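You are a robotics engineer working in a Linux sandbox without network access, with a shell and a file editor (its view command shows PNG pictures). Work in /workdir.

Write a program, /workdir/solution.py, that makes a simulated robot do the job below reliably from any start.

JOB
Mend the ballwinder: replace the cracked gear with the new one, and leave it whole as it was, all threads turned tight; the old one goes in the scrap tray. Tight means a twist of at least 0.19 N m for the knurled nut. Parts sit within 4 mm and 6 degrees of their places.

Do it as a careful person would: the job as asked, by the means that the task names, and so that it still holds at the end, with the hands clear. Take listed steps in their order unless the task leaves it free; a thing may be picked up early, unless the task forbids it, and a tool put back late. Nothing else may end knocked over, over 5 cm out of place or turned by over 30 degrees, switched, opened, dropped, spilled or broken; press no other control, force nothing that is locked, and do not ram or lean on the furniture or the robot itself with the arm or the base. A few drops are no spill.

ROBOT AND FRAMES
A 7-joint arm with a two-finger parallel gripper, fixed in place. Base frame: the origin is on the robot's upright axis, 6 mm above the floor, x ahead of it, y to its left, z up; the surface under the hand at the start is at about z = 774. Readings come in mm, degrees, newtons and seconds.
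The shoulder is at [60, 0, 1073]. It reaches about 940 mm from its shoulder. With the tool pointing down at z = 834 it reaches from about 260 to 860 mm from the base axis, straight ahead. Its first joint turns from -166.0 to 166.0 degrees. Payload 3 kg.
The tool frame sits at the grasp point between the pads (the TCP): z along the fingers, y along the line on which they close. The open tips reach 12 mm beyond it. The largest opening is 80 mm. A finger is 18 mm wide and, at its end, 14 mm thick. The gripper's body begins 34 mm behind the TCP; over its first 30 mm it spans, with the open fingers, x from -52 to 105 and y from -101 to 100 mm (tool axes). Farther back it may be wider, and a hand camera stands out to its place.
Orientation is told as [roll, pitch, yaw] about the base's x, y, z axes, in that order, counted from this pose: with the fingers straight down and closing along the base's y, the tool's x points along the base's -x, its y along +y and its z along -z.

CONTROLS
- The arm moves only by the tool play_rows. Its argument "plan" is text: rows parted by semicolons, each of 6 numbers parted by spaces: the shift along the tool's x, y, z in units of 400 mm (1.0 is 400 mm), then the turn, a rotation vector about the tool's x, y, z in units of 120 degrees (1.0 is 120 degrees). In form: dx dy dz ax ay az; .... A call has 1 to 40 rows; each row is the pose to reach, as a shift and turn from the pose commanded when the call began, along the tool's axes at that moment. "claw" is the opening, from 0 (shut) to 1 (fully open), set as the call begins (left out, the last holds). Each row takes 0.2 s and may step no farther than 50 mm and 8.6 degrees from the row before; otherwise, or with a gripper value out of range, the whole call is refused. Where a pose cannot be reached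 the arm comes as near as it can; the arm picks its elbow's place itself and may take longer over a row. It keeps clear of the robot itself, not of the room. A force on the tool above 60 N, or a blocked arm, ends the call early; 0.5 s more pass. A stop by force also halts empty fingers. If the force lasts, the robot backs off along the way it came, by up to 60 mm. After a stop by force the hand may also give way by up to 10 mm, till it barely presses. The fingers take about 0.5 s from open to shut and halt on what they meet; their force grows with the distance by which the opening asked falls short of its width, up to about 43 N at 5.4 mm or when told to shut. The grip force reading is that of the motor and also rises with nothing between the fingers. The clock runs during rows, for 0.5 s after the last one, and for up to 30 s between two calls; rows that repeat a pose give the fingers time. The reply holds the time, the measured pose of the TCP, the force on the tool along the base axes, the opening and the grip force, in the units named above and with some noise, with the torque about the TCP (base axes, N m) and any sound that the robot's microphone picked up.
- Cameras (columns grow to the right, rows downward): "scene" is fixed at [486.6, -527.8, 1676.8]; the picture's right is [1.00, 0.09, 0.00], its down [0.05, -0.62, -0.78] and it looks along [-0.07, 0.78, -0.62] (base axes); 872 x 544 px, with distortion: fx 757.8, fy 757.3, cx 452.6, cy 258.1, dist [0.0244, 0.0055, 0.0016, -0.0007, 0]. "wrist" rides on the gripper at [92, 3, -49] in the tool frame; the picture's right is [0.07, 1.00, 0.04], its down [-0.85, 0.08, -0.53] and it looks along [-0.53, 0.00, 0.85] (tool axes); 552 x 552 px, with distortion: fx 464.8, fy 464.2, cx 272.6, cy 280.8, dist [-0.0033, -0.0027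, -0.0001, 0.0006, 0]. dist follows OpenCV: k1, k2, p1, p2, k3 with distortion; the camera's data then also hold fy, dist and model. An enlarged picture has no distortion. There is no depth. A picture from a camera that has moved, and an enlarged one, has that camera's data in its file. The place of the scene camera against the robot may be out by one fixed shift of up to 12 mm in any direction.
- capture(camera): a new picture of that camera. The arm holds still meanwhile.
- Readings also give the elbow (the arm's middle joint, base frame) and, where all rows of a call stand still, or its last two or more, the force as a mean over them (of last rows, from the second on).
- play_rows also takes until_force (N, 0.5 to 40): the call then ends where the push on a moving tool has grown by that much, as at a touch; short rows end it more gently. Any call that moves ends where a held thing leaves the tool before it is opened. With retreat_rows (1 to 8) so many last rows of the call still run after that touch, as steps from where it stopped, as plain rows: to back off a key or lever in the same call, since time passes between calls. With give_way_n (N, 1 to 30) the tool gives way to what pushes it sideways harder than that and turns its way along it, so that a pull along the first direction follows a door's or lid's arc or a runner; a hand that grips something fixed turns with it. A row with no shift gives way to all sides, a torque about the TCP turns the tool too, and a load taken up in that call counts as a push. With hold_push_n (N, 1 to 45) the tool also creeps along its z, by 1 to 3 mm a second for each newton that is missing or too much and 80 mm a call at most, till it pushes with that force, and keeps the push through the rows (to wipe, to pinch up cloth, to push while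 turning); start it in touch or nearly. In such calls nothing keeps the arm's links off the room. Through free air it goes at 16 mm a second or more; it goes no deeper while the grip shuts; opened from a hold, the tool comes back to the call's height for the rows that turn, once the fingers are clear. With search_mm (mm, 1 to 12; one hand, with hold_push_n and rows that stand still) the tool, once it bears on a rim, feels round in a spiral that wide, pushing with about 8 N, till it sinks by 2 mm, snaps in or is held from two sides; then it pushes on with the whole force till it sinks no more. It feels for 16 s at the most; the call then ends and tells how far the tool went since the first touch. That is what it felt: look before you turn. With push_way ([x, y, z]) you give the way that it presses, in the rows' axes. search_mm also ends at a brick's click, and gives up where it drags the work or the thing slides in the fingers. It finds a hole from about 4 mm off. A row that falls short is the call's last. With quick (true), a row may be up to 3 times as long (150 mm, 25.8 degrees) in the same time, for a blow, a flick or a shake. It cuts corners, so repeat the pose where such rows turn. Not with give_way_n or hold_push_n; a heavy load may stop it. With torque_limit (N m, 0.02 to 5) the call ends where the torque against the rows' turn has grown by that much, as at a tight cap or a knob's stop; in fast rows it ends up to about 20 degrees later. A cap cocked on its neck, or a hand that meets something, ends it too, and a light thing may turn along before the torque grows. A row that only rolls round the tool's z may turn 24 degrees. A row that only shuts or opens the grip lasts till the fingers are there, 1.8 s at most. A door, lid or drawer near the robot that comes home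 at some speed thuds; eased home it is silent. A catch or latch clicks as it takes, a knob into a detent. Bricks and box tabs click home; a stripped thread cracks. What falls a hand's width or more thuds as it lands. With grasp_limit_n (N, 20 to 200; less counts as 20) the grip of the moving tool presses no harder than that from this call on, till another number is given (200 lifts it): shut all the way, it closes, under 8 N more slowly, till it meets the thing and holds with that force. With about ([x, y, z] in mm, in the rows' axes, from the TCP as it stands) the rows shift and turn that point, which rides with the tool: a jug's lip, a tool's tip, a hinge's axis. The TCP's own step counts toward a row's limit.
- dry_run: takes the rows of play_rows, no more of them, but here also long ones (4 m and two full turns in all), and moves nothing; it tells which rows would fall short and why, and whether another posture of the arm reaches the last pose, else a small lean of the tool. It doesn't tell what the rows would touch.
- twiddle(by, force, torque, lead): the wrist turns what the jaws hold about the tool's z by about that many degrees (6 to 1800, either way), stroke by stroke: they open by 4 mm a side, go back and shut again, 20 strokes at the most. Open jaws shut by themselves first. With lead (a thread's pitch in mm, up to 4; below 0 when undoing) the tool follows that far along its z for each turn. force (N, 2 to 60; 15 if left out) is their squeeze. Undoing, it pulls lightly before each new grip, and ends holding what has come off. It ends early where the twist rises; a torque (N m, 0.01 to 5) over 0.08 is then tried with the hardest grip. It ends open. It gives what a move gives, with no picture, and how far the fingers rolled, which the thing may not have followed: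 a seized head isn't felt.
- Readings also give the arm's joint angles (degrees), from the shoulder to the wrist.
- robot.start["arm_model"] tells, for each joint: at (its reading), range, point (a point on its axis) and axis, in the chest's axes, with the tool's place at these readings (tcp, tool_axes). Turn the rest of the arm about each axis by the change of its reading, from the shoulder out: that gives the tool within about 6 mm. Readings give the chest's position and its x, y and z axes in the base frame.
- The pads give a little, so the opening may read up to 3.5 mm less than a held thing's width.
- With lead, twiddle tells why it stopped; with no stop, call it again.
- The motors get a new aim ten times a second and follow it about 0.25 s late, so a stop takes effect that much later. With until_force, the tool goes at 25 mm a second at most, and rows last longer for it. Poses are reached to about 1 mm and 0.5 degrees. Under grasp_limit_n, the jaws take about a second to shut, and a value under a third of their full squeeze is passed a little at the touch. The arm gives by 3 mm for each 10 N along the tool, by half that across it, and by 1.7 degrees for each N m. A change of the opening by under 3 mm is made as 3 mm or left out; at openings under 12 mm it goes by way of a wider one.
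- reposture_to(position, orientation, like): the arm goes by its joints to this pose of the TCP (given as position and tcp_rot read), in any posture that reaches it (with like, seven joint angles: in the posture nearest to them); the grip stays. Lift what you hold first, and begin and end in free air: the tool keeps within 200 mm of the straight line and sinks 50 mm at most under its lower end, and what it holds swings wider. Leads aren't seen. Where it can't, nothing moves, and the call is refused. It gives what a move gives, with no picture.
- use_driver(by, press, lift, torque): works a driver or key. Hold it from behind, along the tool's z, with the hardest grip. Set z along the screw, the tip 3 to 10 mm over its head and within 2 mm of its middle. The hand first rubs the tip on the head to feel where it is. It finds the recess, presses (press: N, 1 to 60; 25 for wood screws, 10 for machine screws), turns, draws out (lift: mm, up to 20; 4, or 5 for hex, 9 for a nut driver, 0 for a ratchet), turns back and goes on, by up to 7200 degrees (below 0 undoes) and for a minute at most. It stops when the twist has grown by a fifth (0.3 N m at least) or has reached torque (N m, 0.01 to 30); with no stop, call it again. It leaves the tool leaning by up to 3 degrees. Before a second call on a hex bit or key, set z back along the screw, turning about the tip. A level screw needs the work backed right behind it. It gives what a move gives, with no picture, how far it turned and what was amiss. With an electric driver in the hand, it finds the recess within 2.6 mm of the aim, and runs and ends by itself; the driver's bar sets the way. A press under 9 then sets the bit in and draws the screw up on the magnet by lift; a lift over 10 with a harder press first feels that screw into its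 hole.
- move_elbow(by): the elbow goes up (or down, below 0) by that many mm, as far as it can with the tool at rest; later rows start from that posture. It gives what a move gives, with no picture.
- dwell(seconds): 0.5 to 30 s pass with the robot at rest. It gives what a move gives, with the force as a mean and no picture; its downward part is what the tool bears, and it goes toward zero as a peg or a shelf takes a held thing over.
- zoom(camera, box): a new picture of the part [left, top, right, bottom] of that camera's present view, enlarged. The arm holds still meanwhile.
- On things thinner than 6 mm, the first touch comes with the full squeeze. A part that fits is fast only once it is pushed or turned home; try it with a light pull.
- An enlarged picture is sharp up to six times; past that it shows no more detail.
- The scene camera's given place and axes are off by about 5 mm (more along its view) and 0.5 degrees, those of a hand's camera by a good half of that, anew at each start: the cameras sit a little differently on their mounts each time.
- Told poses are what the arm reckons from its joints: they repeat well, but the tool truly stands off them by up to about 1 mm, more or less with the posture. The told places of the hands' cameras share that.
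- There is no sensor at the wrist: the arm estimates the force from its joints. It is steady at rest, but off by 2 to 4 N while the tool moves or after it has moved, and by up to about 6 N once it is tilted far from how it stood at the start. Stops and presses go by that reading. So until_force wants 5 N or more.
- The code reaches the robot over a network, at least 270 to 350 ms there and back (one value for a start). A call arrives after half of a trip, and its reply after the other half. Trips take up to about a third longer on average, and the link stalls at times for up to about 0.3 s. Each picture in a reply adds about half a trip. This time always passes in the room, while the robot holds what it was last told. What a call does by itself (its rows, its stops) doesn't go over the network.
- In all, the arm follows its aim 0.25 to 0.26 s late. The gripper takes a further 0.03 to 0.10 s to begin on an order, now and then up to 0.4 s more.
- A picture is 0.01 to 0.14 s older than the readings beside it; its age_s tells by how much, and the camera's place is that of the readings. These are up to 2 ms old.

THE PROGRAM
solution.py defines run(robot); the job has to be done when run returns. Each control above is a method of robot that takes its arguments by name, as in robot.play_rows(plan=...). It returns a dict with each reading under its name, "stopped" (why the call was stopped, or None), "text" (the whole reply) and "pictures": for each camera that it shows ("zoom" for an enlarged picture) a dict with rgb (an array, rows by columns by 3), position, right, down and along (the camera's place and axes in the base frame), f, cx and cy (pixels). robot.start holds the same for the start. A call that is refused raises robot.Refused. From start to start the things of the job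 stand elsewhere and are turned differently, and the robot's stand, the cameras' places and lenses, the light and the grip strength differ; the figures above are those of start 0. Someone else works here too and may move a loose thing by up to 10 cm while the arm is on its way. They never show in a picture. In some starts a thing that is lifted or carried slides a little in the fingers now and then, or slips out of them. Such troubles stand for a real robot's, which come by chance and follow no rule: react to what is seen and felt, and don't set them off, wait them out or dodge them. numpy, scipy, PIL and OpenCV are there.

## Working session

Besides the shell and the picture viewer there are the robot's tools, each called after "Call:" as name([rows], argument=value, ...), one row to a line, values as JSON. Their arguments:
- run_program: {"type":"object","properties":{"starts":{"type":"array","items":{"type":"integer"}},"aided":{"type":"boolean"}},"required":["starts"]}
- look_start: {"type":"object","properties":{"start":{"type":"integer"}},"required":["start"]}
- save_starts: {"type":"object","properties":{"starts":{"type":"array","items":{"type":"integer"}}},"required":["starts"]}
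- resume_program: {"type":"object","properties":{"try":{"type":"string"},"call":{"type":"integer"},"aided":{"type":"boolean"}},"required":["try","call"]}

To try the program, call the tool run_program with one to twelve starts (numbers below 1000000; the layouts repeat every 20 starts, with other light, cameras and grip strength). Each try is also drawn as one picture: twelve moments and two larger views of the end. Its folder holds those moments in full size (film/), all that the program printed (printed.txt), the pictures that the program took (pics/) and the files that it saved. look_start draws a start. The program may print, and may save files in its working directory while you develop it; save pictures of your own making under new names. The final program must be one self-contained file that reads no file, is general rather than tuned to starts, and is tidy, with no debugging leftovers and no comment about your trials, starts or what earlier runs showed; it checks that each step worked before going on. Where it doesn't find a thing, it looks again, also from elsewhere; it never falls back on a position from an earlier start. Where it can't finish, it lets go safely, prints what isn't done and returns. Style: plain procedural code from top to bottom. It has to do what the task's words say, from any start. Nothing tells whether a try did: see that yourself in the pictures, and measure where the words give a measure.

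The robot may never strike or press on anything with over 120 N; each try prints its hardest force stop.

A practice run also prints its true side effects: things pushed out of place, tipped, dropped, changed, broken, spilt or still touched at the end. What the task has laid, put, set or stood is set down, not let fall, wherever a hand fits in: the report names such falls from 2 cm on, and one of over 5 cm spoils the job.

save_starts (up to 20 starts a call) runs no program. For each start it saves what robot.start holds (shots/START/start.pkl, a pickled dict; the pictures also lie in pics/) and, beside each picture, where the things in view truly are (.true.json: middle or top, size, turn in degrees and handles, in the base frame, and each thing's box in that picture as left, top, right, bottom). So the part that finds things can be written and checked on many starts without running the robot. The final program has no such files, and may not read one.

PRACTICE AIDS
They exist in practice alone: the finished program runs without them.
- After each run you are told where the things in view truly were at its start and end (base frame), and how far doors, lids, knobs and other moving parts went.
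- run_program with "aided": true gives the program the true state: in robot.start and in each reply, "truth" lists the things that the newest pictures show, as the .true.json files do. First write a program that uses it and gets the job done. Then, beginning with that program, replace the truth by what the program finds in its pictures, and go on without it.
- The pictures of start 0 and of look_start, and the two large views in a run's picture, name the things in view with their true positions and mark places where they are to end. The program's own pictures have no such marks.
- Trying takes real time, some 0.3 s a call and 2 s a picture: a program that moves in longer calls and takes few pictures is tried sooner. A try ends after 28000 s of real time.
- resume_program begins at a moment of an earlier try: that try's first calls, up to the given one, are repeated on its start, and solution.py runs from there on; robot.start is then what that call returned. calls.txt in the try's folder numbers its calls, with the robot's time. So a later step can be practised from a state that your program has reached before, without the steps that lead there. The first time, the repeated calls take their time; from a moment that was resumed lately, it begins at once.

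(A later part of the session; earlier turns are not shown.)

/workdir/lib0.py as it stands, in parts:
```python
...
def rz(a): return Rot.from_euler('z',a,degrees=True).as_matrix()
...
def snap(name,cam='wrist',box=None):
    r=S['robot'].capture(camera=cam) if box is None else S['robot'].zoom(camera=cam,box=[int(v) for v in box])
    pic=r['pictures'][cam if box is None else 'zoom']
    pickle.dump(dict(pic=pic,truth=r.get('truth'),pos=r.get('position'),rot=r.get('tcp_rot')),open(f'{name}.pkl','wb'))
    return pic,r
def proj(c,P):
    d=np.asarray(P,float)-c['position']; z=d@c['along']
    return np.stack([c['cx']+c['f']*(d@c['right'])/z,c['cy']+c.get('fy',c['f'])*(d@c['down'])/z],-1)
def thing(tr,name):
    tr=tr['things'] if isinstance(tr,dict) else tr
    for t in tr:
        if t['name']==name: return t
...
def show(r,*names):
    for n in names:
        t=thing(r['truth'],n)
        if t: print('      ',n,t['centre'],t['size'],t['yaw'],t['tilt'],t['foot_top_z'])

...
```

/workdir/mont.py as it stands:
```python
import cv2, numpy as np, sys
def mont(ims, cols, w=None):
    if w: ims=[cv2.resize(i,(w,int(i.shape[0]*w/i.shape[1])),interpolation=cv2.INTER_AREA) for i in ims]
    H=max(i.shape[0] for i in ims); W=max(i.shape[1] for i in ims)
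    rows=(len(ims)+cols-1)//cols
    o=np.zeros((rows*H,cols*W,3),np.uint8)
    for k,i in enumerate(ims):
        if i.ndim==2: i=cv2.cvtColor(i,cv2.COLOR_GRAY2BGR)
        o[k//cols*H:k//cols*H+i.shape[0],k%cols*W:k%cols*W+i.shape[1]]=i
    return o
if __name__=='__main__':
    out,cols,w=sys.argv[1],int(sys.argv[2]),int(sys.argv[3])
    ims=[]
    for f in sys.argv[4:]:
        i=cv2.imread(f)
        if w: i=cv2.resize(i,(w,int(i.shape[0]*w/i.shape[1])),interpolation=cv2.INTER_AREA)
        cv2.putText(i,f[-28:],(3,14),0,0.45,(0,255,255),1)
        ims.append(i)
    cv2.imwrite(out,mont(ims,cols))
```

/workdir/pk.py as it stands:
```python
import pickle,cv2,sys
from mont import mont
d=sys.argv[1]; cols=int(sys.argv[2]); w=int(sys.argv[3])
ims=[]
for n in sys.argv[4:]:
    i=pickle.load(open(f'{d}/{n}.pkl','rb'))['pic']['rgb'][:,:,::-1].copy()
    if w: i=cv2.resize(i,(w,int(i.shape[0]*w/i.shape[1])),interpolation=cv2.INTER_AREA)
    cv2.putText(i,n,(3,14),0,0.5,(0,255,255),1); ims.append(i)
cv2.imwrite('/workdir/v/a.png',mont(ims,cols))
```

```bash
cd /workdir; cat runs/007*/printed.txt; python3 pk.py runs/007_start18 3 600 hand0 hand1 hand2; cp v/a.png v/b.png;  python3 pk.py runs/007_start18 4 400 base2 base4 cover2 spool1 gear1 crank0 crank3 tray0
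```

```text
FELL SHORT time: 556.4
position: [554.8, -76.0, 989.1]
tcp_rot: [6.1, 13.0, -176.0]
wrist_force: [-0.5, -1.1, 0.5]
ft_torque: [0.15, -0.18, -0.14]
gripper_width: 80.1
grasp_force: 0.0
joint angles: [-100.5, -88.7, 76.1, 137.0, 87.5, 87.0, 118.7]
elbow: [196.0, 295.9, 1100.0]
out of reach, approached as far as the arm can: row 19 (row 19: joint 7 at its end (1 is at the shoulder); short by 4.0 mm and 7.0 degrees)
joints allow a turn about the tool's z of: [0.0, -330.0]
chest position: [0.2, -0.0, 1073.2]
chest axes: [[1.0, 0.0, 0.0], [0.0, 1.0, 0.0], [0.0, 0.0, 1.0]]
stops so far: 1, the hardest at 75 N
FELL SHORT time: 558.8
position: [554.2, -77.8, 989.1]
tcp_rot: [5.8, 13.3, -176.6]
wrist_force: [-0.6, -0.6, -0.1]
ft_torque: [0.21, -0.18, 0.0]
gripper_width: 80.1
grasp_force: 0.0
joint angles: [-103.3, -98.5, 73.7, 137.2, 93.0, 96.0, 119.0]
elbow: [209.8, 289.2, 1049.2]
out of reach, approached as far as the arm can: row 1 (row 1: joint 2, 7 at its end (1 is at the shoulder); short by 2.0 mm and 8.0 degrees)
joints allow a turn about the tool's z of: [0.0, -320.0]
chest position: [0.2, -0.0, 1073.2]
chest axes: [[1.0, 0.0, 0.0], [0.0, 1.0, 0.0], [0.0, 0.0, 1.0]]
stops so far: 1, the hardest at 75 N
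FELL SHORT time: 559.8
position: [553.4, -78.3, 989.3]
tcp_rot: [5.7, 13.3, -176.6]
wrist_force: [-0.5, -0.5, 0.1]
ft_torque: [0.17, -0.16, -0.04]
gripper_width: 80.1
grasp_force: 0.1
joint angles: [-103.2, -98.4, 73.6, 137.4, 93.0, 96.0, 118.8]
elbow: [209.0, 290.1, 1050.0]
out of reach, approached as far as the arm can: row 1 (row 1: joint 2, 7 at its end (1 is at the shoulder); short by 3.0 mm and 8.0 degrees)
joints allow a turn about the tool's z of: [0.0, -320.0]
chest position: [0.2, -0.0, 1073.2]
chest axes: [[1.0, 0.0, 0.0], [0.0, 1.0, 0.0], [0.0, 0.0, 1.0]]
stops so far: 1, the hardest at 75 N
FELL SHORT time: 562.2
position: [552.4, -79.5, 989.2]
tcp_rot: [5.8, 13.3, -176.6]
wrist_force: [-0.5, -0.4, 0.3]
ft_torque: [0.18, -0.14, -0.08]
gripper_width: 80.1
grasp_force: 0.0
joint angles: [-103.2, -98.4, 73.6, 137.5, 92.9, 96.0, 118.6]
elbow: [209.1, 289.1, 1049.9]
out of reach, approached as far as the arm can: row 1 (row 1: joint 2, 7 at its end (1 is at the shoulder); short by 6.0 mm and 8.0 degrees)
joints allow a turn about the tool's z of: [0.0, -320.0]
chest position: [0.2, -0.0, 1073.2]
chest axes: [[1.0, 0.0, 0.0], [0.0, 1.0, 0.0], [0.0, 0.0, 1.0]]
stops so far: 1, the hardest at 75 N
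FELL SHORT time: 563.2
position: [551.6, -80.4, 989.1]
tcp_rot: [5.8, 13.3, -176.6]
wrist_force: [-0.3, -0.7, 0.5]
ft_torque: [0.15, -0.11, -0.06]
gripper_width: 80.1
grasp_force: 0.1
joint angles: [-103.2, -98.3, 73.6, 137.6, 92.9, 96.0, 118.5]
elbow: [209.1, 289.1, 1049.9]
out of reach, approached as far as the arm can: row 1 (row 1: joint 2, 7 at its end (1 is at the shoulder); short by 6.0 mm and 8.0 degrees)
joints allow a turn about the tool's z of: [0.0, -320.0]
chest position: [0.2, -0.0, 1073.2]
chest axes: [[1.0, 0.0, 0.0], [0.0, 1.0, 0.0], [0.0, 0.0, 1.0]]
stops so far: 1, the hardest at 75 N
FELL SHORT time: 588.9
position: [408.8, -183.9, 946.4]
tcp_rot: [-4.1, 3.6, -126.9]
wrist_force: [1.0, 0.7, -2.3]
ft_torque: [-0.01, -0.01, -0.14]
gripper_width: 80.1
grasp_force: 0.1
joint angles: [58.1, -98.7, -76.5, 145.4, -78.4, 103.7, -208.6]
elbow: [-38.1, -309.9, 1044.0]
out of reach, approached as far as the arm can: row 9 (row 9: joint 2, 7 at its end (1 is at the shoulder); short by 6.0 mm and 5.0 degrees)
joints allow a turn about the tool's z of: [360.0, 0.0]
chest position: [0.2, -0.0, 1073.2]
chest axes: [[1.0, 0.0, 0.0], [0.0, 1.0, 0.0], [0.0, 0.0, 1.0]]
stops so far: 1, the hardest at 75 N
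FELL SHORT time: 589.9
position: [409.2, -183.5, 946.8]
tcp_rot: [-4.1, 3.5, -126.5]
wrist_force: [1.0, 1.1, -2.0]
ft_torque: [-0.02, 0.01, -0.23]
gripper_width: 80.1
grasp_force: 0.0
joint angles: [58.3, -98.6, -76.5, 145.3, -78.3, 103.7, -208.9]
elbow: [-37.8, -309.9, 1045.1]
out of reach, approached as far as the arm can: row 1 (row 1: joint 2, 7 at its end (1 is at the shoulder); short by 9.0 mm and 7.0 degrees)
joints allow a turn about the tool's z of: [360.0, 0.0]
chest position: [0.2, -0.0, 1073.2]
chest axes: [[1.0, 0.0, 0.0], [0.0, 1.0, 0.0], [0.0, 0.0, 1.0]]
stops so far: 1, the hardest at 75 N
FELL SHORT time: 592.3
position: [410.0, -186.9, 948.0]
tcp_rot: [-3.8, 2.4, -126.5]
wrist_force: [1.2, 1.2, -1.7]
ft_torque: [-0.04, -0.08, -0.15]
gripper_width: 80.1
grasp_force: 0.0
joint angles: [58.9, -98.7, -76.1, 145.0, -79.0, 104.9, -208.8]
elbow: [-34.0, -311.1, 1044.7]
out of reach, approached as far as the arm can: row 1 (row 1: joint 2, 7 at its end (1 is at the shoulder); short by 25.0 mm and 7.0 degrees)
joints allow a turn about the tool's z of: [360.0, 0.0]
chest position: [0.2, -0.0, 1073.2]
chest axes: [[1.0, 0.0, 0.0], [0.0, 1.0, 0.0], [0.0, 0.0, 1.0]]
stops so far: 1, the hardest at 75 N
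FELL SHORT time: 625.7
position: [508.6, -277.2, 948.1]
tcp_rot: [4.3, -3.2, -142.1]
wrist_force: [-1.5, -1.1, 0.2]
ft_torque: [0.14, -0.11, -0.19]
gripper_width: 80.1
grasp_force: 0.0
joint angles: [131.9, -5.5, -162.7, 132.6, -9.7, 39.7, 118.4]
elbow: [151.0, -64.0, 1379.8]
out of reach, approached as far as the arm can: row 4 (row 4: joint 3, 7 at its end (1 is at the shoulder); short by 3.0 mm and 8.0 degrees)
joints allow a turn about the tool's z of: [0.0, -330.0]
chest position: [0.2, -0.0, 1073.2]
chest axes: [[1.0, 0.0, 0.0], [0.0, 1.0, 0.0], [0.0, 0.0, 1.0]]
stops so far: 1, the hardest at 75 N
FELL SHORT time: 626.7
position: [507.3, -277.9, 947.9]
tcp_rot: [4.7, -2.7, -143.1]
wrist_force: [-1.1, -0.7, 0.6]
ft_torque: [0.15, -0.04, -0.19]
gripper_width: 80.1
grasp_force: 0.0
joint angles: [131.6, -5.2, -162.6, 133.2, -9.3, 38.8, 118.9]
elbow: [148.9, -64.0, 1380.9]
out of reach, approached as far as the arm can: row 1 (row 1: joint 3, 7 at its end (1 is at the shoulder); short by 6.0 mm and 6.0 degrees)
joints allow a turn about the tool's z of: [0.0, -330.0]
chest position: [0.2, -0.0, 1073.2]
chest axes: [[1.0, 0.0, 0.0], [0.0, 1.0, 0.0], [0.0, 0.0, 1.0]]
stops so far: 1, the hardest at 75 N
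FELL SHORT time: 649.5
position: [393.4, 115.9, 948.4]
tcp_rot: [-0.6, -14.9, -156.8]
wrist_force: [-1.3, -1.1, -1.0]
ft_torque: [0.21, -0.1, 0.08]
gripper_width: 80.1
grasp_force: 0.1
joint angles: [110.5, 98.6, -104.9, 144.1, 69.7, 114.0, 118.9]
elbow: [23.9, 324.0, 1047.1]
out of reach, approached as far as the arm can: row 11 (row 11: joint 2, 7 at its end (1 is at the shoulder); short by 3.0 mm and 9.0 degrees)
joints allow a turn about the tool's z of: [0.0, -360.0]
chest position: [0.3, -0.0, 1073.2]
chest axes: [[1.0, -0.0001, 0.0], [0.0001, 1.0, 0.0], [0.0, 0.0, 1.0]]
stops so far: 1, the hardest at 75 N
FELL SHORT time: 650.5
position: [393.5, 114.5, 948.6]
tcp_rot: [-0.7, -14.9, -156.7]
wrist_force: [-1.5, -1.1, -1.2]
ft_torque: [0.15, -0.16, 0.04]
gripper_width: 80.1
grasp_force: 0.0
joint angles: [110.4, 98.5, -104.9, 144.2, 69.6, 113.8, 118.6]
elbow: [24.8, 324.1, 1046.9]
out of reach, approached as far as the arm can: row 1 (row 1: joint 2, 7 at its end (1 is at the shoulder); short by 5.0 mm and 8.0 degrees)
joints allow a turn about the tool's z of: [0.0, -360.0]
chest position: [0.2, -0.0, 1073.2]
chest axes: [[1.0, 0.0, 0.0], [0.0, 1.0, 0.0], [0.0, 0.0, 1.0]]
stops so far: 1, the hardest at 75 N
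FELL SHORT time: 653.0
position: [395.5, 112.3, 949.1]
tcp_rot: [-1.1, -15.1, -157.4]
wrist_force: [-1.7, -1.2, -0.7]
ft_torque: [0.11, -0.3, 0.02]
gripper_width: 80.1
grasp_force: 0.1
joint angles: [109.4, 98.0, -104.9, 143.8, 69.5, 114.0, 118.8]
elbow: [30.0, 323.9, 1050.0]
out of reach, approached as far as the arm can: row 1 (row 1: joint 2, 7 at its end (1 is at the shoulder); short by 15.0 mm and 6.0 degrees)
joints allow a turn about the tool's z of: [0.0, -360.0]
chest position: [0.1, -0.0, 1073.2]
chest axes: [[1.0, 0.0, 0.0], [0.0, 1.0, 0.0], [0.0, 0.0, 1.0]]
stops so far: 1, the hardest at 75 N
FELL SHORT time: 654.0
position: [397.5, 110.9, 948.2]
tcp_rot: [-1.1, -15.1, -157.9]
wrist_force: [-1.7, -1.4, -1.3]
ft_torque: [0.1, -0.23, 0.07]
gripper_width: 80.1
grasp_force: 0.1
joint angles: [108.7, 98.7, -105.0, 143.5, 70.0, 114.7, 118.8]
elbow: [34.0, 323.9, 1046.0]
out of reach, approached as far as the arm can: row 1 (row 1: joint 2, 7 at its end (1 is at the shoulder); short by 16.0 mm and 6.0 degrees)
joints allow a turn about the tool's z of: [0.0, -360.0]
chest position: [0.2, -0.0, 1073.2]
chest axes: [[1.0, 0.0, 0.0], [0.0, 1.0, 0.0], [0.0, 0.0, 1.0]]
stops so far: 1, the hardest at 75 N
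```

View /workdir/v/b.png

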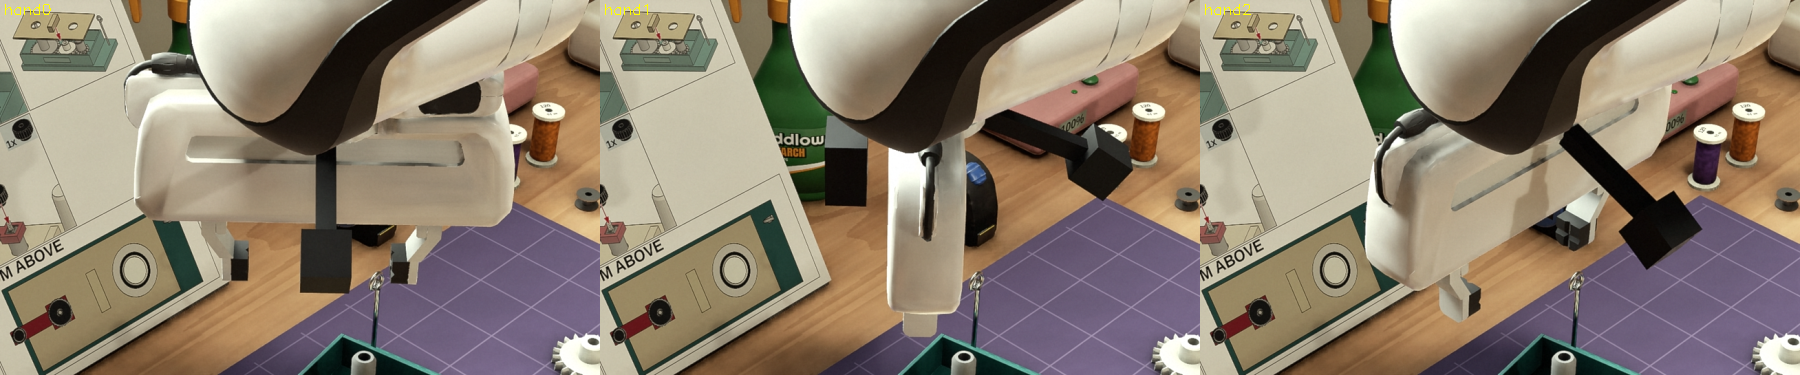

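View /workdir/v/a.png

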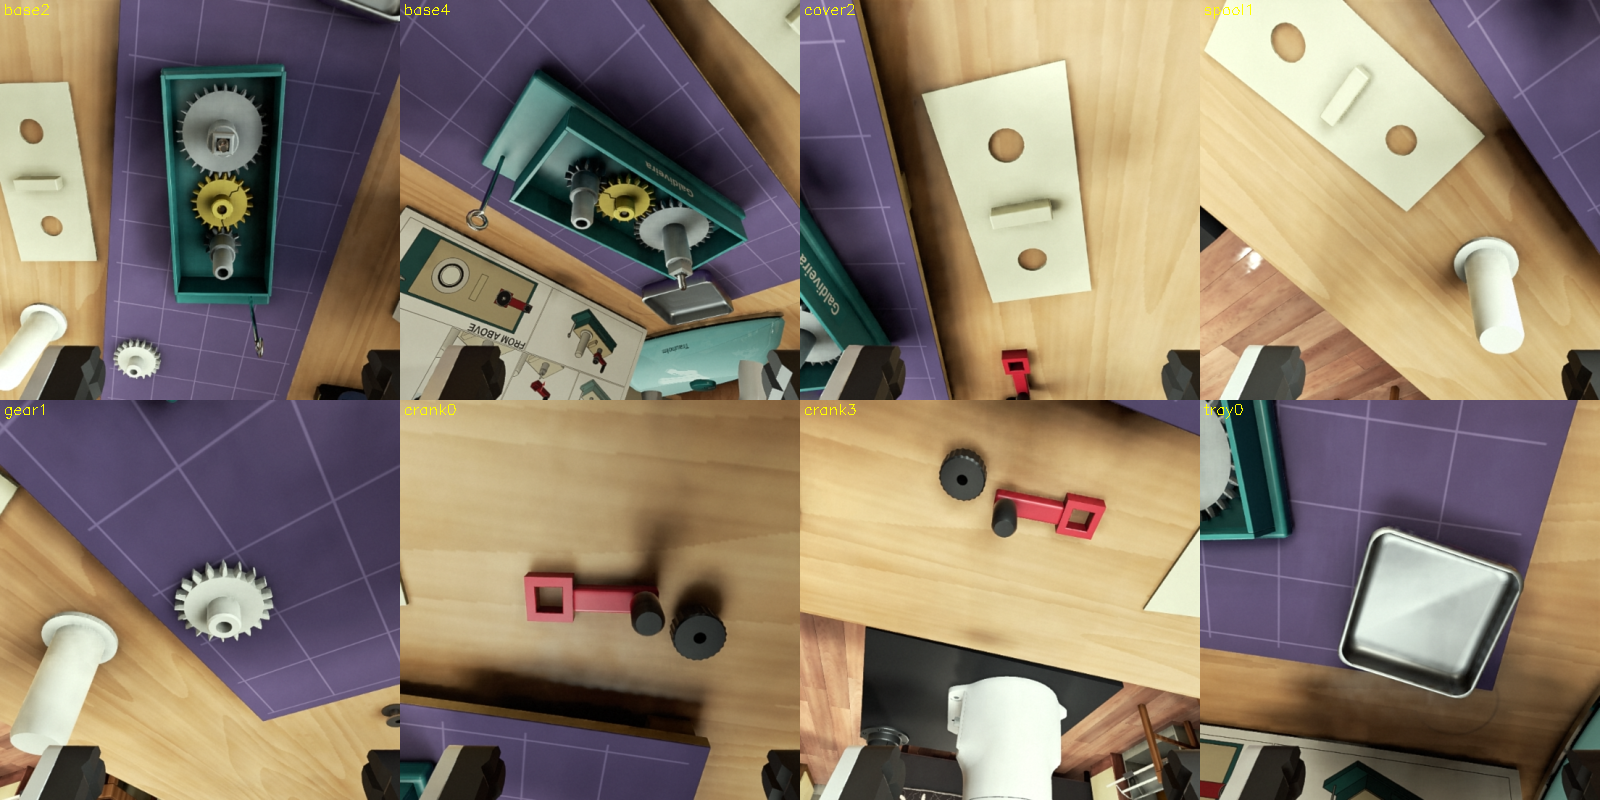

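```bash
cd /workdir; cat > top.py <<'E'
import pickle,json,cv2,numpy as np
from lib0 import *
from mont import mont
ims=[]
for s in range(20):
    d=pickle.load(open(f'shots/{s}/start.pkl','rb')); c=d['pictures']['scene']
    b=thing(json.load(open(f'shots/{s}/pics/000_scene.true.json')),'ballwinder base')
    R=rz(b['yaw']); o=np.array([*b['centre'][:2],b['foot_top_z'][0]])
    X,Y=np.meshgrid(np.arange(-380,420,2.),np.arange(220,-380,-2.))
    P=o+X[...,None]*R[:,0]+Y[...,None]*R[:,1]
    u=proj(c,P).astype(np.float32)
    im=cv2.remap(c['rgb'][:,:,::-1],u[...,0],u[...,1],1)
    r=np.hypot(P[...,0],P[...,1]); im[(abs(r-350)<1.5)|(abs(r-800)<1.5)]=(0,255,0)
    cv2.putText(im,str(s),(3,20),0,0.7,(0,255,255),2); ims.append(im)
cv2.imwrite('v/a.png',mont(ims,5))
L=lambda n: pickle.load(open(n+'.pkl','rb'))['pic']['rgb'][:,:,::-1].copy()
a=L('runs/007_start18/gear1')[205:345,235:385]; b=L('runs/006_start18/in0')[130:400,80:370]; c=L('runs/005_start18/nut_in')[430:552,240:400]; e=L('runs/005_start18/cr0')[150:450,170:420]
cv2.imwrite('v/b.png',np.hstack([cv2.resize(i,(int(i.shape[1]*420/i.shape[0]),420),interpolation=cv2.INTER_CUBIC) for i in (a,b,c)]))
E
python3 top.py
```

```text
(no output)
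```

View /workdir/v/a.png

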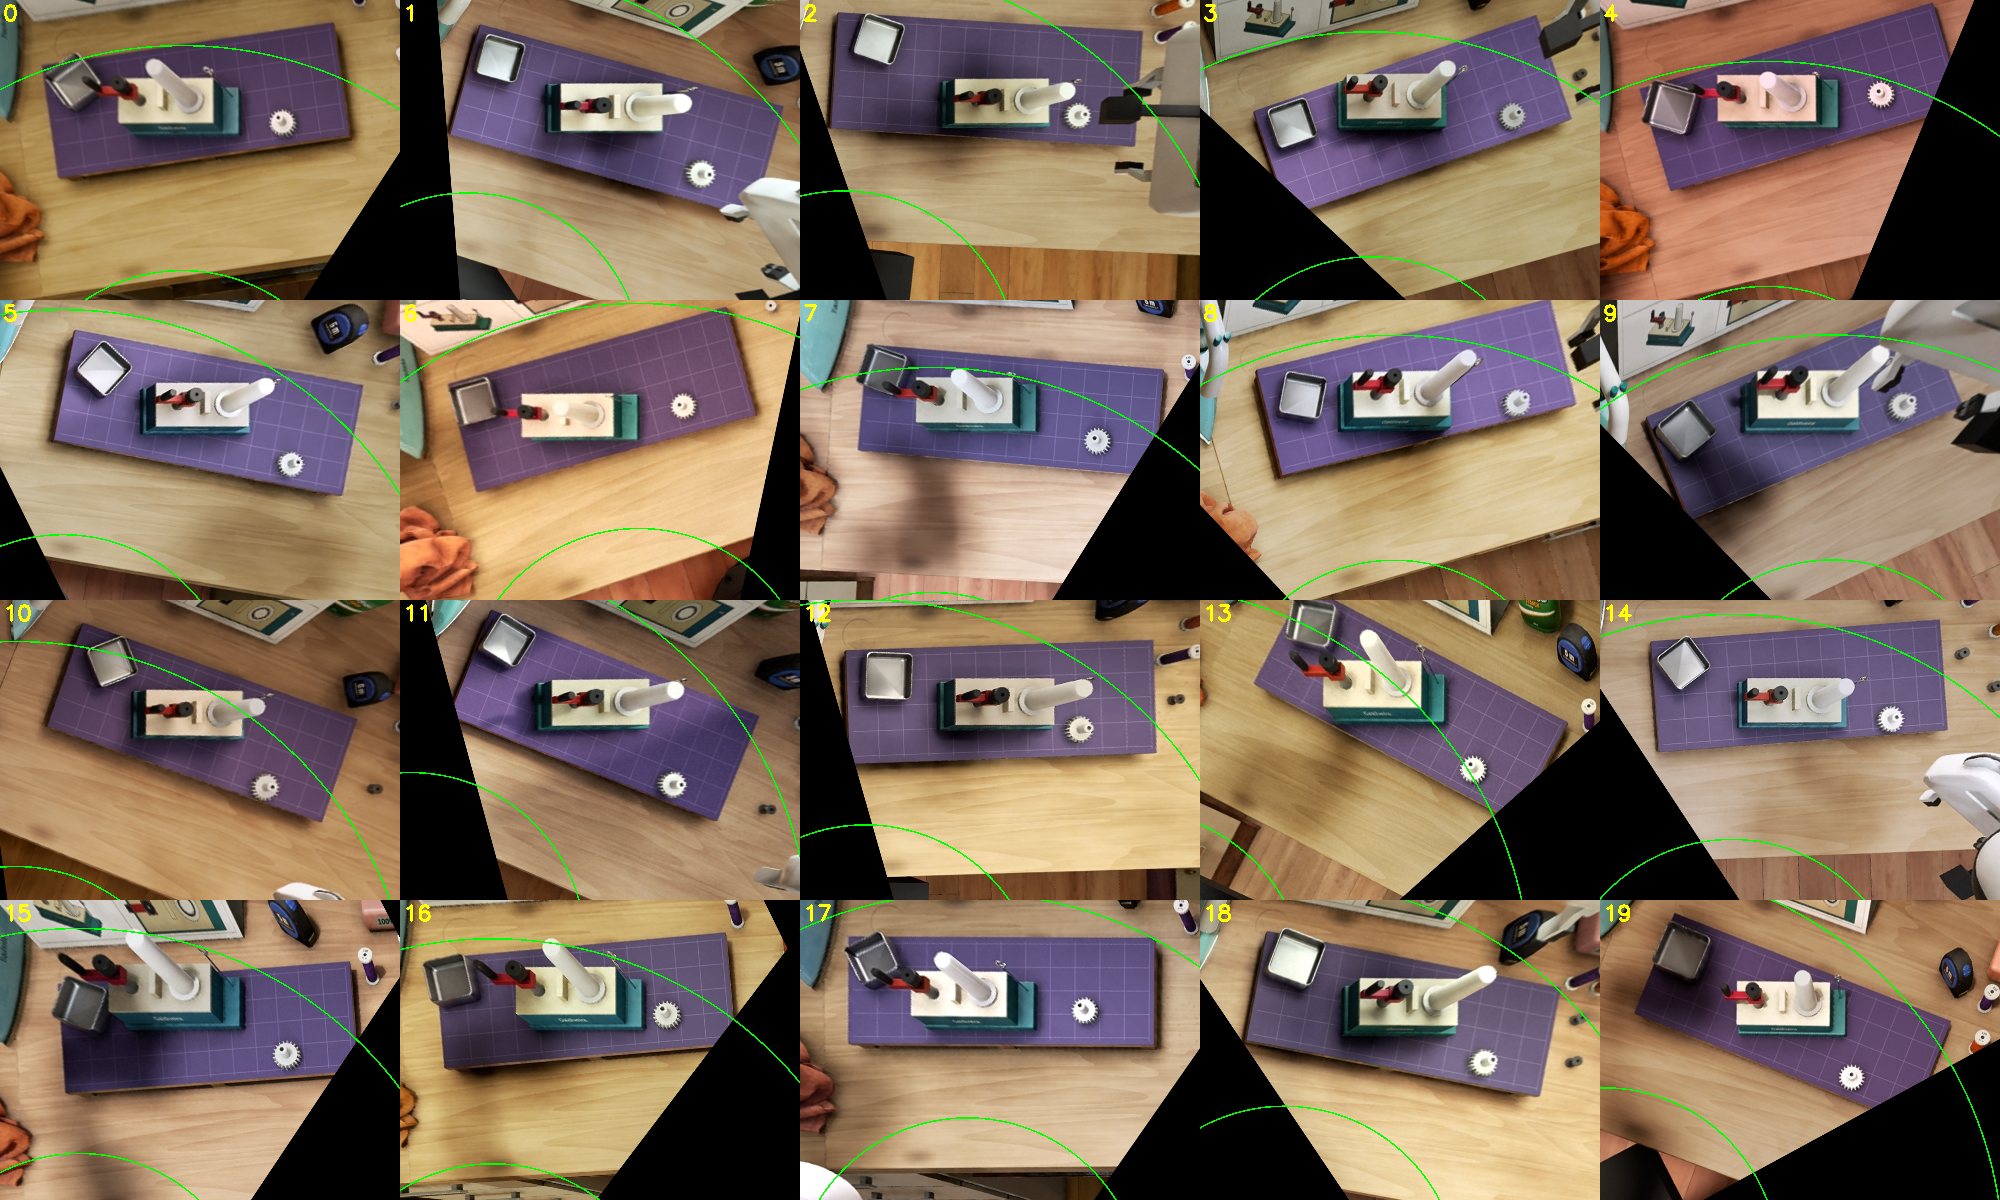

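View /workdir/v/b.png

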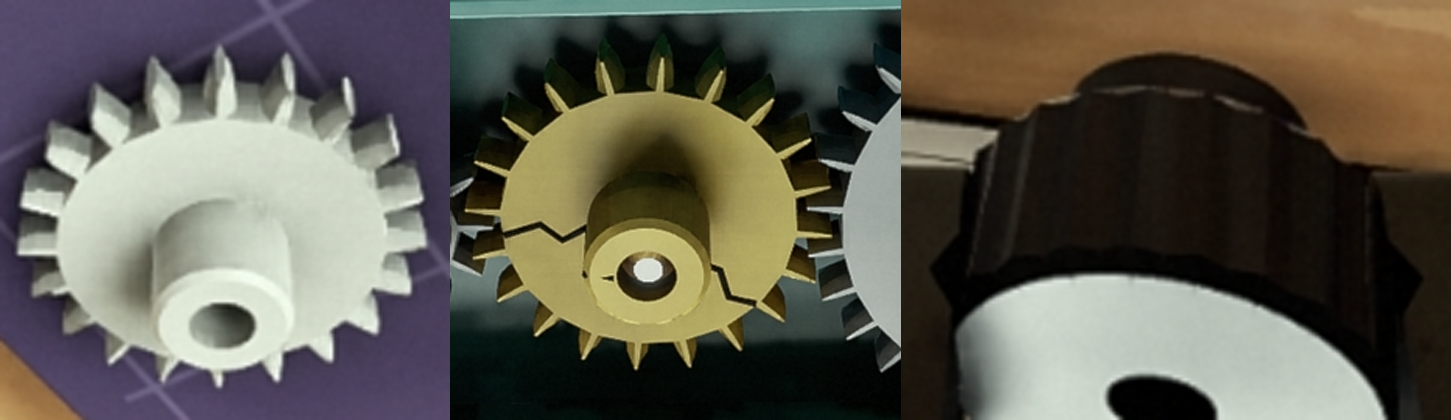

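```bash
mkdir -p /workdir/src; cd /workdir; cat > src/a_geom.py <<'E'
import cv2
import numpy as np
from scipy.spatial.transform import Rotation

UP = np.array([0.0, 0.0, 1.0])
FINGERS_DOWN = np.diag([-1.0, 1.0, -1.0])


# ---------------------------------------------------------------- frames

def turn(axis, degrees):
    return Rotation.from_euler(axis, degrees, degrees=True).as_matrix()


def frame(place=(0, 0, 0), axes=np.eye(3)):
    pose = np.eye(4)
    pose[:3, :3], pose[:3, 3] = axes, place
    return pose


def level(place, yaw):
    return frame(place, turn('z', yaw))


def apply(pose, points):
    return np.asarray(points, float) @ pose[:3, :3].T + pose[:3, 3]


def nudged(pose, change):
    """The pose shifted by change[:3] (mm) and turned in place by change[3:] (degrees)."""
    spin = Rotation.from_rotvec(change[3:6], degrees=True).as_matrix()
    return frame(pose[:3, 3] + change[:3], spin @ pose[:3, :3])


def yaw_of(pose):
    return np.degrees(np.arctan2(pose[1, 0], pose[0, 0]))


def tilt_of(pose):
    return np.degrees(np.arccos(np.clip(pose[2, 2], -1, 1)))


def wrap(angle, period=360.0):
    return (angle + period / 2) % period - period / 2


def unit(vectors):
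    return vectors / np.maximum(np.linalg.norm(vectors, axis=-1, keepdims=True), 1e-9)


# ---------------------------------------------------------------- shapes

def circle(radius, z, x=0.0, y=0.0):
    angles = np.linspace(0, 2 * np.pi, 36, endpoint=False)
    return np.c_[x + radius * np.cos(angles), y + radius * np.sin(angles), np.full(36, z)]


def rectangle(x0, x1, y0, y1, z):
    return np.array([[x0, y0, z], [x1, y0, z], [x1, y1, z], [x0, y1, z]], float)


def solid(low, high, creases='top side'):
    """A convex body between two outlines. Edges that aren't creases show only against the background."""
    count = len(low)
    low_next, high_next = np.roll(low, -1, 0), np.roll(high, -1, 0)
    side = unit(np.cross(low_next - low, high - low))
    up = np.tile(UP, (count, 1))
    normals = np.vstack([side, UP, -UP])
    return dict(start=np.vstack([low, high, low]), end=np.vstack([low_next, high_next, high]),
                left=np.vstack([side, side, side]), right=np.vstack([-up, up, np.roll(side, 1, 0)]),
                crease=np.repeat([word in creases for word in ('foot', 'top', 'side')], count),
                bodies=[(normals, np.sum(normals * np.vstack([low, high[0], low[0]]), 1))])


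def cone(r0, r1, z0, z1, x=0.0, y=0.0, creases='top'):
    return solid(circle(r0, z0, x, y), circle(r1, z1, x, y), creases)


def block(x0, x1, y0, y1, z0, z1, creases='top side'):
    return solid(rectangle(x0, x1, y0, y1, z0), rectangle(x0, x1, y0, y1, z1), creases)


def rim(outline):
    """The edge of a hole in a top face."""
    up = np.tile(UP, (len(outline), 1))
    return dict(start=outline, end=np.roll(outline, -1, 0), left=up, right=up,
                crease=np.ones(len(outline), bool), bodies=[])


def placed(shape, pose):
    axes, place = pose[:3, :3], pose[:3, 3]
    return dict(start=apply(pose, shape['start']), end=apply(pose, shape['end']),
                left=shape['left'] @ axes.T, right=shape['right'] @ axes.T, crease=shape['crease'],
                bodies=[(normals @ axes.T, reach + normals @ axes.T @ place) for normals, reach in shape['bodies']])


def joined(*shapes):
    whole = {key: np.concatenate([shape[key] for shape in shapes]) for key in shapes[0] if key != 'bodies'}
    return dict(whole, bodies=[body for shape in shapes for body in shape['bodies']])


def screen(shape):
    """The shape as something that only hides what lies behind it."""
    return {key: value if key == 'bodies' else value[:0] for key, value in shape.items()}

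E
cat > meas.py <<'E'
import sys,pickle,glob
sys.path.insert(0,'src')
from a_geom import *
from mont import mont
def load(f):
    p=pickle.load(open(f,'rb'))['pic']
    ax=np.c_[p['right'],p['down'],p['along']]; u,_,v=np.linalg.svd(ax)
    return dict(name=f,rgb=p['rgb'],img=cv2.GaussianBlur(p['rgb'].astype(np.float32),(0,0),0.6),told=frame(p['position'],u@v),f=np.array([p['f'],p.get('fy',p['f'])]),c=np.array([p['cx'],p['cy']]),dist=p.get('dist',np.zeros(5)))
def lens(v,q):
    x,y=(q[:,:2]/np.maximum(q[:,2:],1)).T; k1,k2,p1,p2,_=v['dist']; r=np.minimum(x*x+y*y,1); g=1+k1*r+k2*r*r
    return np.c_[x*g+2*p1*x*y+p2*(r+2*x*x),y*g+2*p2*x*y+p1*(r+2*y*y)]*v['f']+v['c']
def samples(v,sh,M,gap=3):
    eye=np.linalg.inv(M)[:3,3]
    d=eye-sh['start']; l=np.sum(d*sh['left'],1)>0; r=np.sum(d*sh['right'],1)>0
    e=np.flatnonzero((l!=r)|(l&r&sh['crease']))
    a,b=lens(v,apply(M,sh['start'][e])),lens(v,apply(M,sh['end'][e]))
    L=np.linalg.norm(b-a,axis=1); c=np.cumsum(L); m=np.arange(gap/2,c[-1],gap); k=np.searchsorted(c,m); t=1-(c[k]-m)/L[k]
    P=sh['start'][e[k]]*(1-t[:,None])+sh['end'][e[k]]*t[:,None]
    u=lens(v,apply(M,P)); ok=np.all((u>6)&(u<np.array(v['rgb'].shape[1::-1])-7),1)
    if v['f'][0]<600: ok&=~((u[:,1]>465)&((u[:,0]<160)|(u[:,0]>490)))
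    for n,h in sh['bodies']:
        den=(eye-P)@n.T; num=h-0.1-P@n.T; q=num/np.where(abs(den)<1e-9,1e-9,den)
        ok&=np.where(den<0,q,0).max(1).clip(0)>=np.where(den>=0,q,1).min(1)
    tg=unit(b-a)[k]
    return e[k][ok],t[ok],np.c_[-tg[:,1],tg[:,0]][ok]
def peaks(v,u,n,L):
    s=np.arange(-L-1.5,L+1.6,0.5); tg=np.c_[n[:,1],-n[:,0]]
    pr=0
    for o in (-1,0,1):
        g=(u[:,None]+n[:,None]*s[None,:,None]+o*tg[:,None]).astype(np.float32)
        pr=pr+cv2.remap(v['img'],g[...,0],g[...,1],cv2.INTER_CUBIC,borderMode=cv2.BORDER_REPLICATE)/3
    G=np.linalg.norm(pr[:,2:]-pr[:,:-2],axis=2); s=s[2:-2]
    a,b,c=G[:,:-2],G[:,1:-1],G[:,2:]
    pk=(b>a)&(b>=c)&(b>3)
    off=s+0.25*(a-c)/np.minimum(a-2*b+c,-1e-6)
    sc=np.where(pk,b**.7*np.exp(-.5*(s/(L*.5))**2),0); j=sc.argmax(1); i=np.arange(len(u))
    return np.where(pk[i,j],off[i,j],0),np.where(pk[i,j],b[i,j]/(b[i,j]+10),0)
def tooth(D,r0,r1):
    o=lambda w0,w1,w2,z,r1=r1: np.array([[r0-.5,-w0,z],[(r0+r1)/2,-w1,z],[r1,-w2,z],[r1,w2,z],[(r0+r1)/2,w1,z],[r0-.5,w0,z]])
    m=(D['tw0'],D['tw1'],D['tw2']); h=D['gh']; c=D['tc']; k=D['tk']
    return joined(solid(o(*[x*k for x in m],0),o(*m,c),''),solid(o(*m,c),o(*m,h-c),''),solid(o(*m,h-c),o(*[x*k for x in m],h),''))
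def gear(D):
    t=tooth(D,D['gr'],D['gt'])
    return joined(cone(D['gr'],D['gr'],0,D['gh']),cone(D['hr'],D['hr'],D['gh'],D['hh']-D['hc'],creases=''),cone(D['hr'],D['hr']-D['hc'],D['hh']-D['hc'],D['hh']),rim(circle(D['bore'],D['hh'])),*[placed(t,level((0,0,0),a)) for a in range(0,360,18)])
def cover(D): return joined(block(-90,90,-D['cw'],D['cw'],D['c0'],3),block(D['rx']-D['rw'],D['rx']+D['rw'],-D['rl'],D['rl'],3,D['rh']),rim(circle(D['h1'],3,-D['hx1'])),rim(circle(D['h2'],3,D['hx2'])))
def spool(D): return joined(cone(D['fr'],D['fr'],0,D['fh']),cone(D['s0'],D['s1'],D['fh'],D['sh'],creases=''),cone(D['s1'],D['s2'],D['sh'],D['st']))
def nut(D): return joined(cone(D['nb'],D['nb'],0,D['n0']),cone(D['nr'],D['nr'],D['n0'],D['n1'],creases=''),cone(D['nr']-.5,D['nr2'],D['n1'],D['n2']),rim(circle(D['nh'],D['n2'])))
def crank(D):
    a,q=D['kw'],D['kq']
    return joined(block(-a,a,-a,a,0,D['kh']),rim(rectangle(-q,q,-q,q,D['kh'])),block(a,D['al'],-D['aw'],D['aw'],D['a0'],D['a1']),cone(D['kr'],D['kr'],D['a1'],D['k1'],D['kx'],creases=''),cone(D['kr'],D['kr2'],D['k1'],D['k2'],D['kx']))
def plate(D): return block(D['p0'],D['p1'],-D['pw'],D['pw'],0,D['ph'],'')
def case(D):
    X,Y,t,h,z=D['wx'],D['wy'],D['wt'],D['wh'],D['ph']; a,b=-D['ax'],D['bx']; q,p=D['q0'],D['q1']
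    return joined(plate(D),block(-X,X,-Y,-Y+t,z,h),block(-X,X,Y-t,Y,z,h),block(-X,-X+t,-Y,Y,z,h),block(X-t,X,-Y,Y,z,h),
      cone(D['lr'],D['lr'],D['lz']-.5,D['lz'],a),cone(D['ls'],D['ls'],23,D['lh']-1,a,creases=''),cone(D['ls'],D['ls']-1,D['lh']-1,D['lh'],a),block(a-q,a+q,-q,q,D['lh'],D['qz'],'side'),solid(rectangle(a-q,a+q,-q,q,D['qz']),rectangle(a-p,a+p,-p,p,D['qt'])),cone(D['pr'],D['pr'],69,D['pt']-1.2,a,creases=''),cone(D['pr'],D['pr2'],D['pt']-1.2,D['pt'],a),
      cone(D['mr'],D['mr'],23,D['mh'],b),cone(D['ms'],D['ms'],D['mh'],D['m1'],b,creases=''),cone(D['ms'],D['ms2'],D['m1'],D['m2'],b),rim(circle(D['mb'],D['m2'],b)))
def opened(D): return joined(case(D),placed(gear(D),level((D['gx'],0,D['gz']),D['gph'])))
def whole(D): return joined(plate(D),screen(block(-D['wx'],D['wx'],-D['wy'],D['wy'],D['ph'],D['wh'])),cone(D['ls'],D['ls'],41,59,-D['ax']),placed(cover(D),frame((0,0,D['cz']))),placed(spool(D),frame((D['bx'],0,D['sz']))),placed(crank(D),level((-D['ax'],0,D['kz']),180)),placed(nut(D),frame((-D['ax'],0,D['nz']))))
D0=dict(tw0=1.5,tw1=1.3,tw2=.4,tc=1.5,tk=.35,gr=20.5,gt=25.8,gh=8,hr=8,hh=21,hc=1,bore=3.8,cw=42,c0=1,rx=0,rw=5.5,rl=18,rh=15,h1=11.5,h2=11.5,hx1=48,hx2=48,fr=27,fh=3,s0=19,s1=15.5,s2=13,sh=75,st=79,nb=8,n0=5,nr=13.3,n1=16,n2=17.2,nr2=12,nh=3,kw=12.3,kq=7.5,kh=10,al=58,aw=6,a0=0,a1=8,kr=7,kr2=5,k1=33,k2=35.2,kx=51,p0=-96,p1=120,pw=46,ph=10,wx=90,wy=42,wt=3,wh=39,ax=48,bx=48,lr=30,lz=23,ls=10.5,lh=59,q0=7,q1=5.5,qz=65,qt=69,pr=3,pr2=1.8,pt=81,mr=10,mh=41,ms=7.5,ms2=5.5,m1=62,m2=66,mb=3.8,gx=9.6,gz=15,gph=3,cz=38,sz=42,kz=59,nz=69)
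r7='runs/007_start18/'
objs=[(whole,level((569.9,-93,796.7),-79),sorted(glob.glob('runs/002_start18/w?.pkl'))),
(opened,level((565,-73.7,796.7),-79),sorted(glob.glob(r7+'base?.pkl'))+sorted(glob.glob('runs/006_start18/in?.pkl'))),
(cover,level((390,-110,771.7),-79),sorted(glob.glob(r7+'cover?.pkl'))),
(spool,level((389,-289,771.7),0),sorted(glob.glob(r7+'spool?.pkl'))+[r7+'gear1.pkl']),
(gear,level((510,-292,796.7),141),sorted(glob.glob(r7+'gear?.pkl'))),
(crank,level((394.2,70,771.7),98),sorted(glob.glob(r7+'crank?.pkl'))),
(nut,level((399,151,771.7),98),sorted(glob.glob(r7+'crank?.pkl')))]
if __name__=='__main__':
    files=sorted({f for o in objs for f in o[2]}); V={f:load(f) for f in files}; keys=list(D0)
    nd=len(keys); io=nd+8; iv=io+6*len(objs); N=iv+6*len(files)
    sig=np.r_[np.full(nd,1.),3,3,3,.4,.4,.4,2,.001,np.tile([3,3,.3,.01,.01,2],len(objs)),np.tile([.3,.3,.3,.06,.06,.06],len(files))]; sig[keys.index('tk')]=.1
    x=np.zeros(N)
    def shapes(x):
        D={k:D0[k]+x[i] for i,k in enumerate(keys)}; return [o[0](D) for o in objs]
    def Mof(x,i,f):
        j=iv+6*files.index(f); s=1.016+x[nd+6]/100
        return np.diag([1,1,1+x[nd+7]/100,1])@np.linalg.inv(V[f]['told']@nudged(np.eye(4),x[nd:nd+6]+x[j:j+6]))@nudged(objs[i][1],x[io+6*i:io+6*i+6])@np.diag([s,s,s,1])
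    def pix(x,sh,ob):
        i,f,e,t=ob[:4]; return lens(V[f],apply(Mof(x,i,f),sh[i]['start'][e]*(1-t[:,None])+sh[i]['end'][e]*t[:,None]))
    for it,L in enumerate([14,12,10,8,6,5,4,4,3,3,2.5,2,2,2]):
        sh=shapes(x); obs=[]
        for i,o in enumerate(objs):
            for f in o[2]:
                e,t,n=samples(V[f],sh[i],Mof(x,i,f))
                if len(e)<5: continue
                u=pix(x,sh,(i,f,e,t)); d,w=peaks(V[f],u,n,L); obs.append((i,f,e,t,n,u,d,w))
        d=np.concatenate([o[6] for o in obs]); w=np.concatenate([o[7] for o in obs])
        J=np.zeros((len(d),N))
        for k in range(nd if it<5 else 0,N if it>2 else io):
            y=x.copy(); y[k]+=.01; s2=shapes(y) if k<nd else sh
            J[:,k]=np.concatenate([np.sum((pix(y,s2,o)-o[5])*o[4],1)/.01 if k<iv or files[(k-iv)//6]==o[1] else np.zeros(len(o[2])) for o in obs])
        dx=np.zeros(N)
        for _ in range(6):
            W=w/(1+((d-J@dx)/(L/4))**2)**2*.5
            dx=np.linalg.solve(J.T@(J*W[:,None])+np.diag(sig**-2.),J.T@(W*d)-x/sig**2)
        x+=dx
    print('med',np.median(abs(d[w>0])),'he',x[nd:nd+8].round(2)); print({k:round(float(D0[k]+x[i]),2) for i,k in enumerate(keys)})
    print(x[io:iv].reshape(-1,6).round(2)); print(x[iv:].reshape(-1,6).std(0))
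    ims=[]
    for o in obs:
        im=cv2.resize(V[o[1]]['rgb'][:,:,::-1],None,fx=3,fy=3,interpolation=cv2.INTER_CUBIC)
        for u,dd,ww in zip(o[5],o[6],o[7]): cv2.circle(im,tuple(np.round(u*3+1).astype(int).tolist()),2 if o[0]<3 else 1,(0,255,0) if ww>0 and abs(dd)<.8 else (255,0,255),-1)
        a=(o[5].min(0)*3-20).clip(0).astype(int); k=int((o[5].max(0)*3+20-a).max()); im=cv2.copyMakeBorder(im,0,k,0,k,0); ims.append(cv2.resize(im[a[1]:a[1]+k,a[0]:a[0]+k],(450,450),interpolation=cv2.INTER_AREA))
    first=[[o[0] for o in obs].index(i) for i in range(7)]
    cv2.imwrite('v/a.png',mont([ims[i] for i in first+[first[4]+1]],4))
E
time python3 meas.py
```

```text
med 0.4319234788417816 he [ 1.16 -0.99 -0.65 -0.04  0.7  -0.8  -0.02  0.  ]
{'tw0': 1.35, 'tw1': 1.5, 'tw2': 0.12, 'tc': 1.79, 'tk': 0.36, 'gr': 21.07, 'gt': 25.44, 'gh': 7.77, 'hr': 8.11, 'hh': 20.84, 'hc': 0.84, 'bore': 3.95, 'cw': 42.16, 'c0': 2.97, 'rx': -0.05, 'rw': 5.43, 'rl': 19.96, 'rh': 15.0, 'h1': 11.47, 'h2': 11.5, 'hx1': 48.26, 'hx2': 48.15, 'fr': 26.89, 'fh': 3.77, 's0': 18.21, 's1': 15.44, 's2': 13.47, 'sh': 74.75, 'st': 78.83, 'nb': 8.0, 'n0': 6.14, 'nr': 13.69, 'n1': 16.0, 'n2': 17.54, 'nr2': 12.56, 'nh': 3.12, 'kw': 12.52, 'kq': 7.48, 'kh': 9.55, 'al': 57.77, 'aw': 6.47, 'a0': 0.91, 'a1': 8.64, 'kr': 7.5, 'kr2': 5.75, 'k1': 32.65, 'k2': 35.66, 'kx': 50.01, 'p0': -95.36, 'p1': 119.74, 'pw': 45.86, 'ph': 10.25, 'wx': 89.94, 'wy': 42.0, 'wt': 2.49, 'wh': 38.95, 'ax': 48.15, 'bx': 48.18, 'lr': 30.71, 'lz': 23.68, 'ls': 10.28, 'lh': 58.28, 'q0': 7.04, 'q1': 5.19, 'qz': 63.96, 'qt': 69.15, 'pr': 2.41, 'pr2': 1.66, 'pt': 81.26, 'mr': 10.53, 'mh': 41.92, 'ms': 7.9, 'ms2': 5.23, 'm1': 61.83, 'm2': 65.97, 'mb': 4.69, 'gx': 9.61, 'gz': 15.54, 'gph': 2.6, 'cz': 38.84, 'sz': 42.96, 'kz': 60.57, 'nz': 69.75}
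[[-0.89 -1.19  0.38  0.   -0.    1.06]
 [ 0.22 -0.18  0.04 -0.   -0.    0.57]
 [ 0.93  0.14  0.47 -0.   -0.    0.87]
 [ 1.27  0.34 -0.06 -0.   -0.   -0.07]
 [ 1.5   0.94 -0.09  0.   -0.   -0.09]
 [-0.13  2.9  -0.15  0.   -0.    1.08]
 [-1.22  0.05  0.07  0.    0.    0.03]]
[0.55868121 0.42089169 0.30480292 0.06318276 0.08926813 0.0357478 ]
real	0m32.704s
user	0m46.167s
sys	0m1.535s
```

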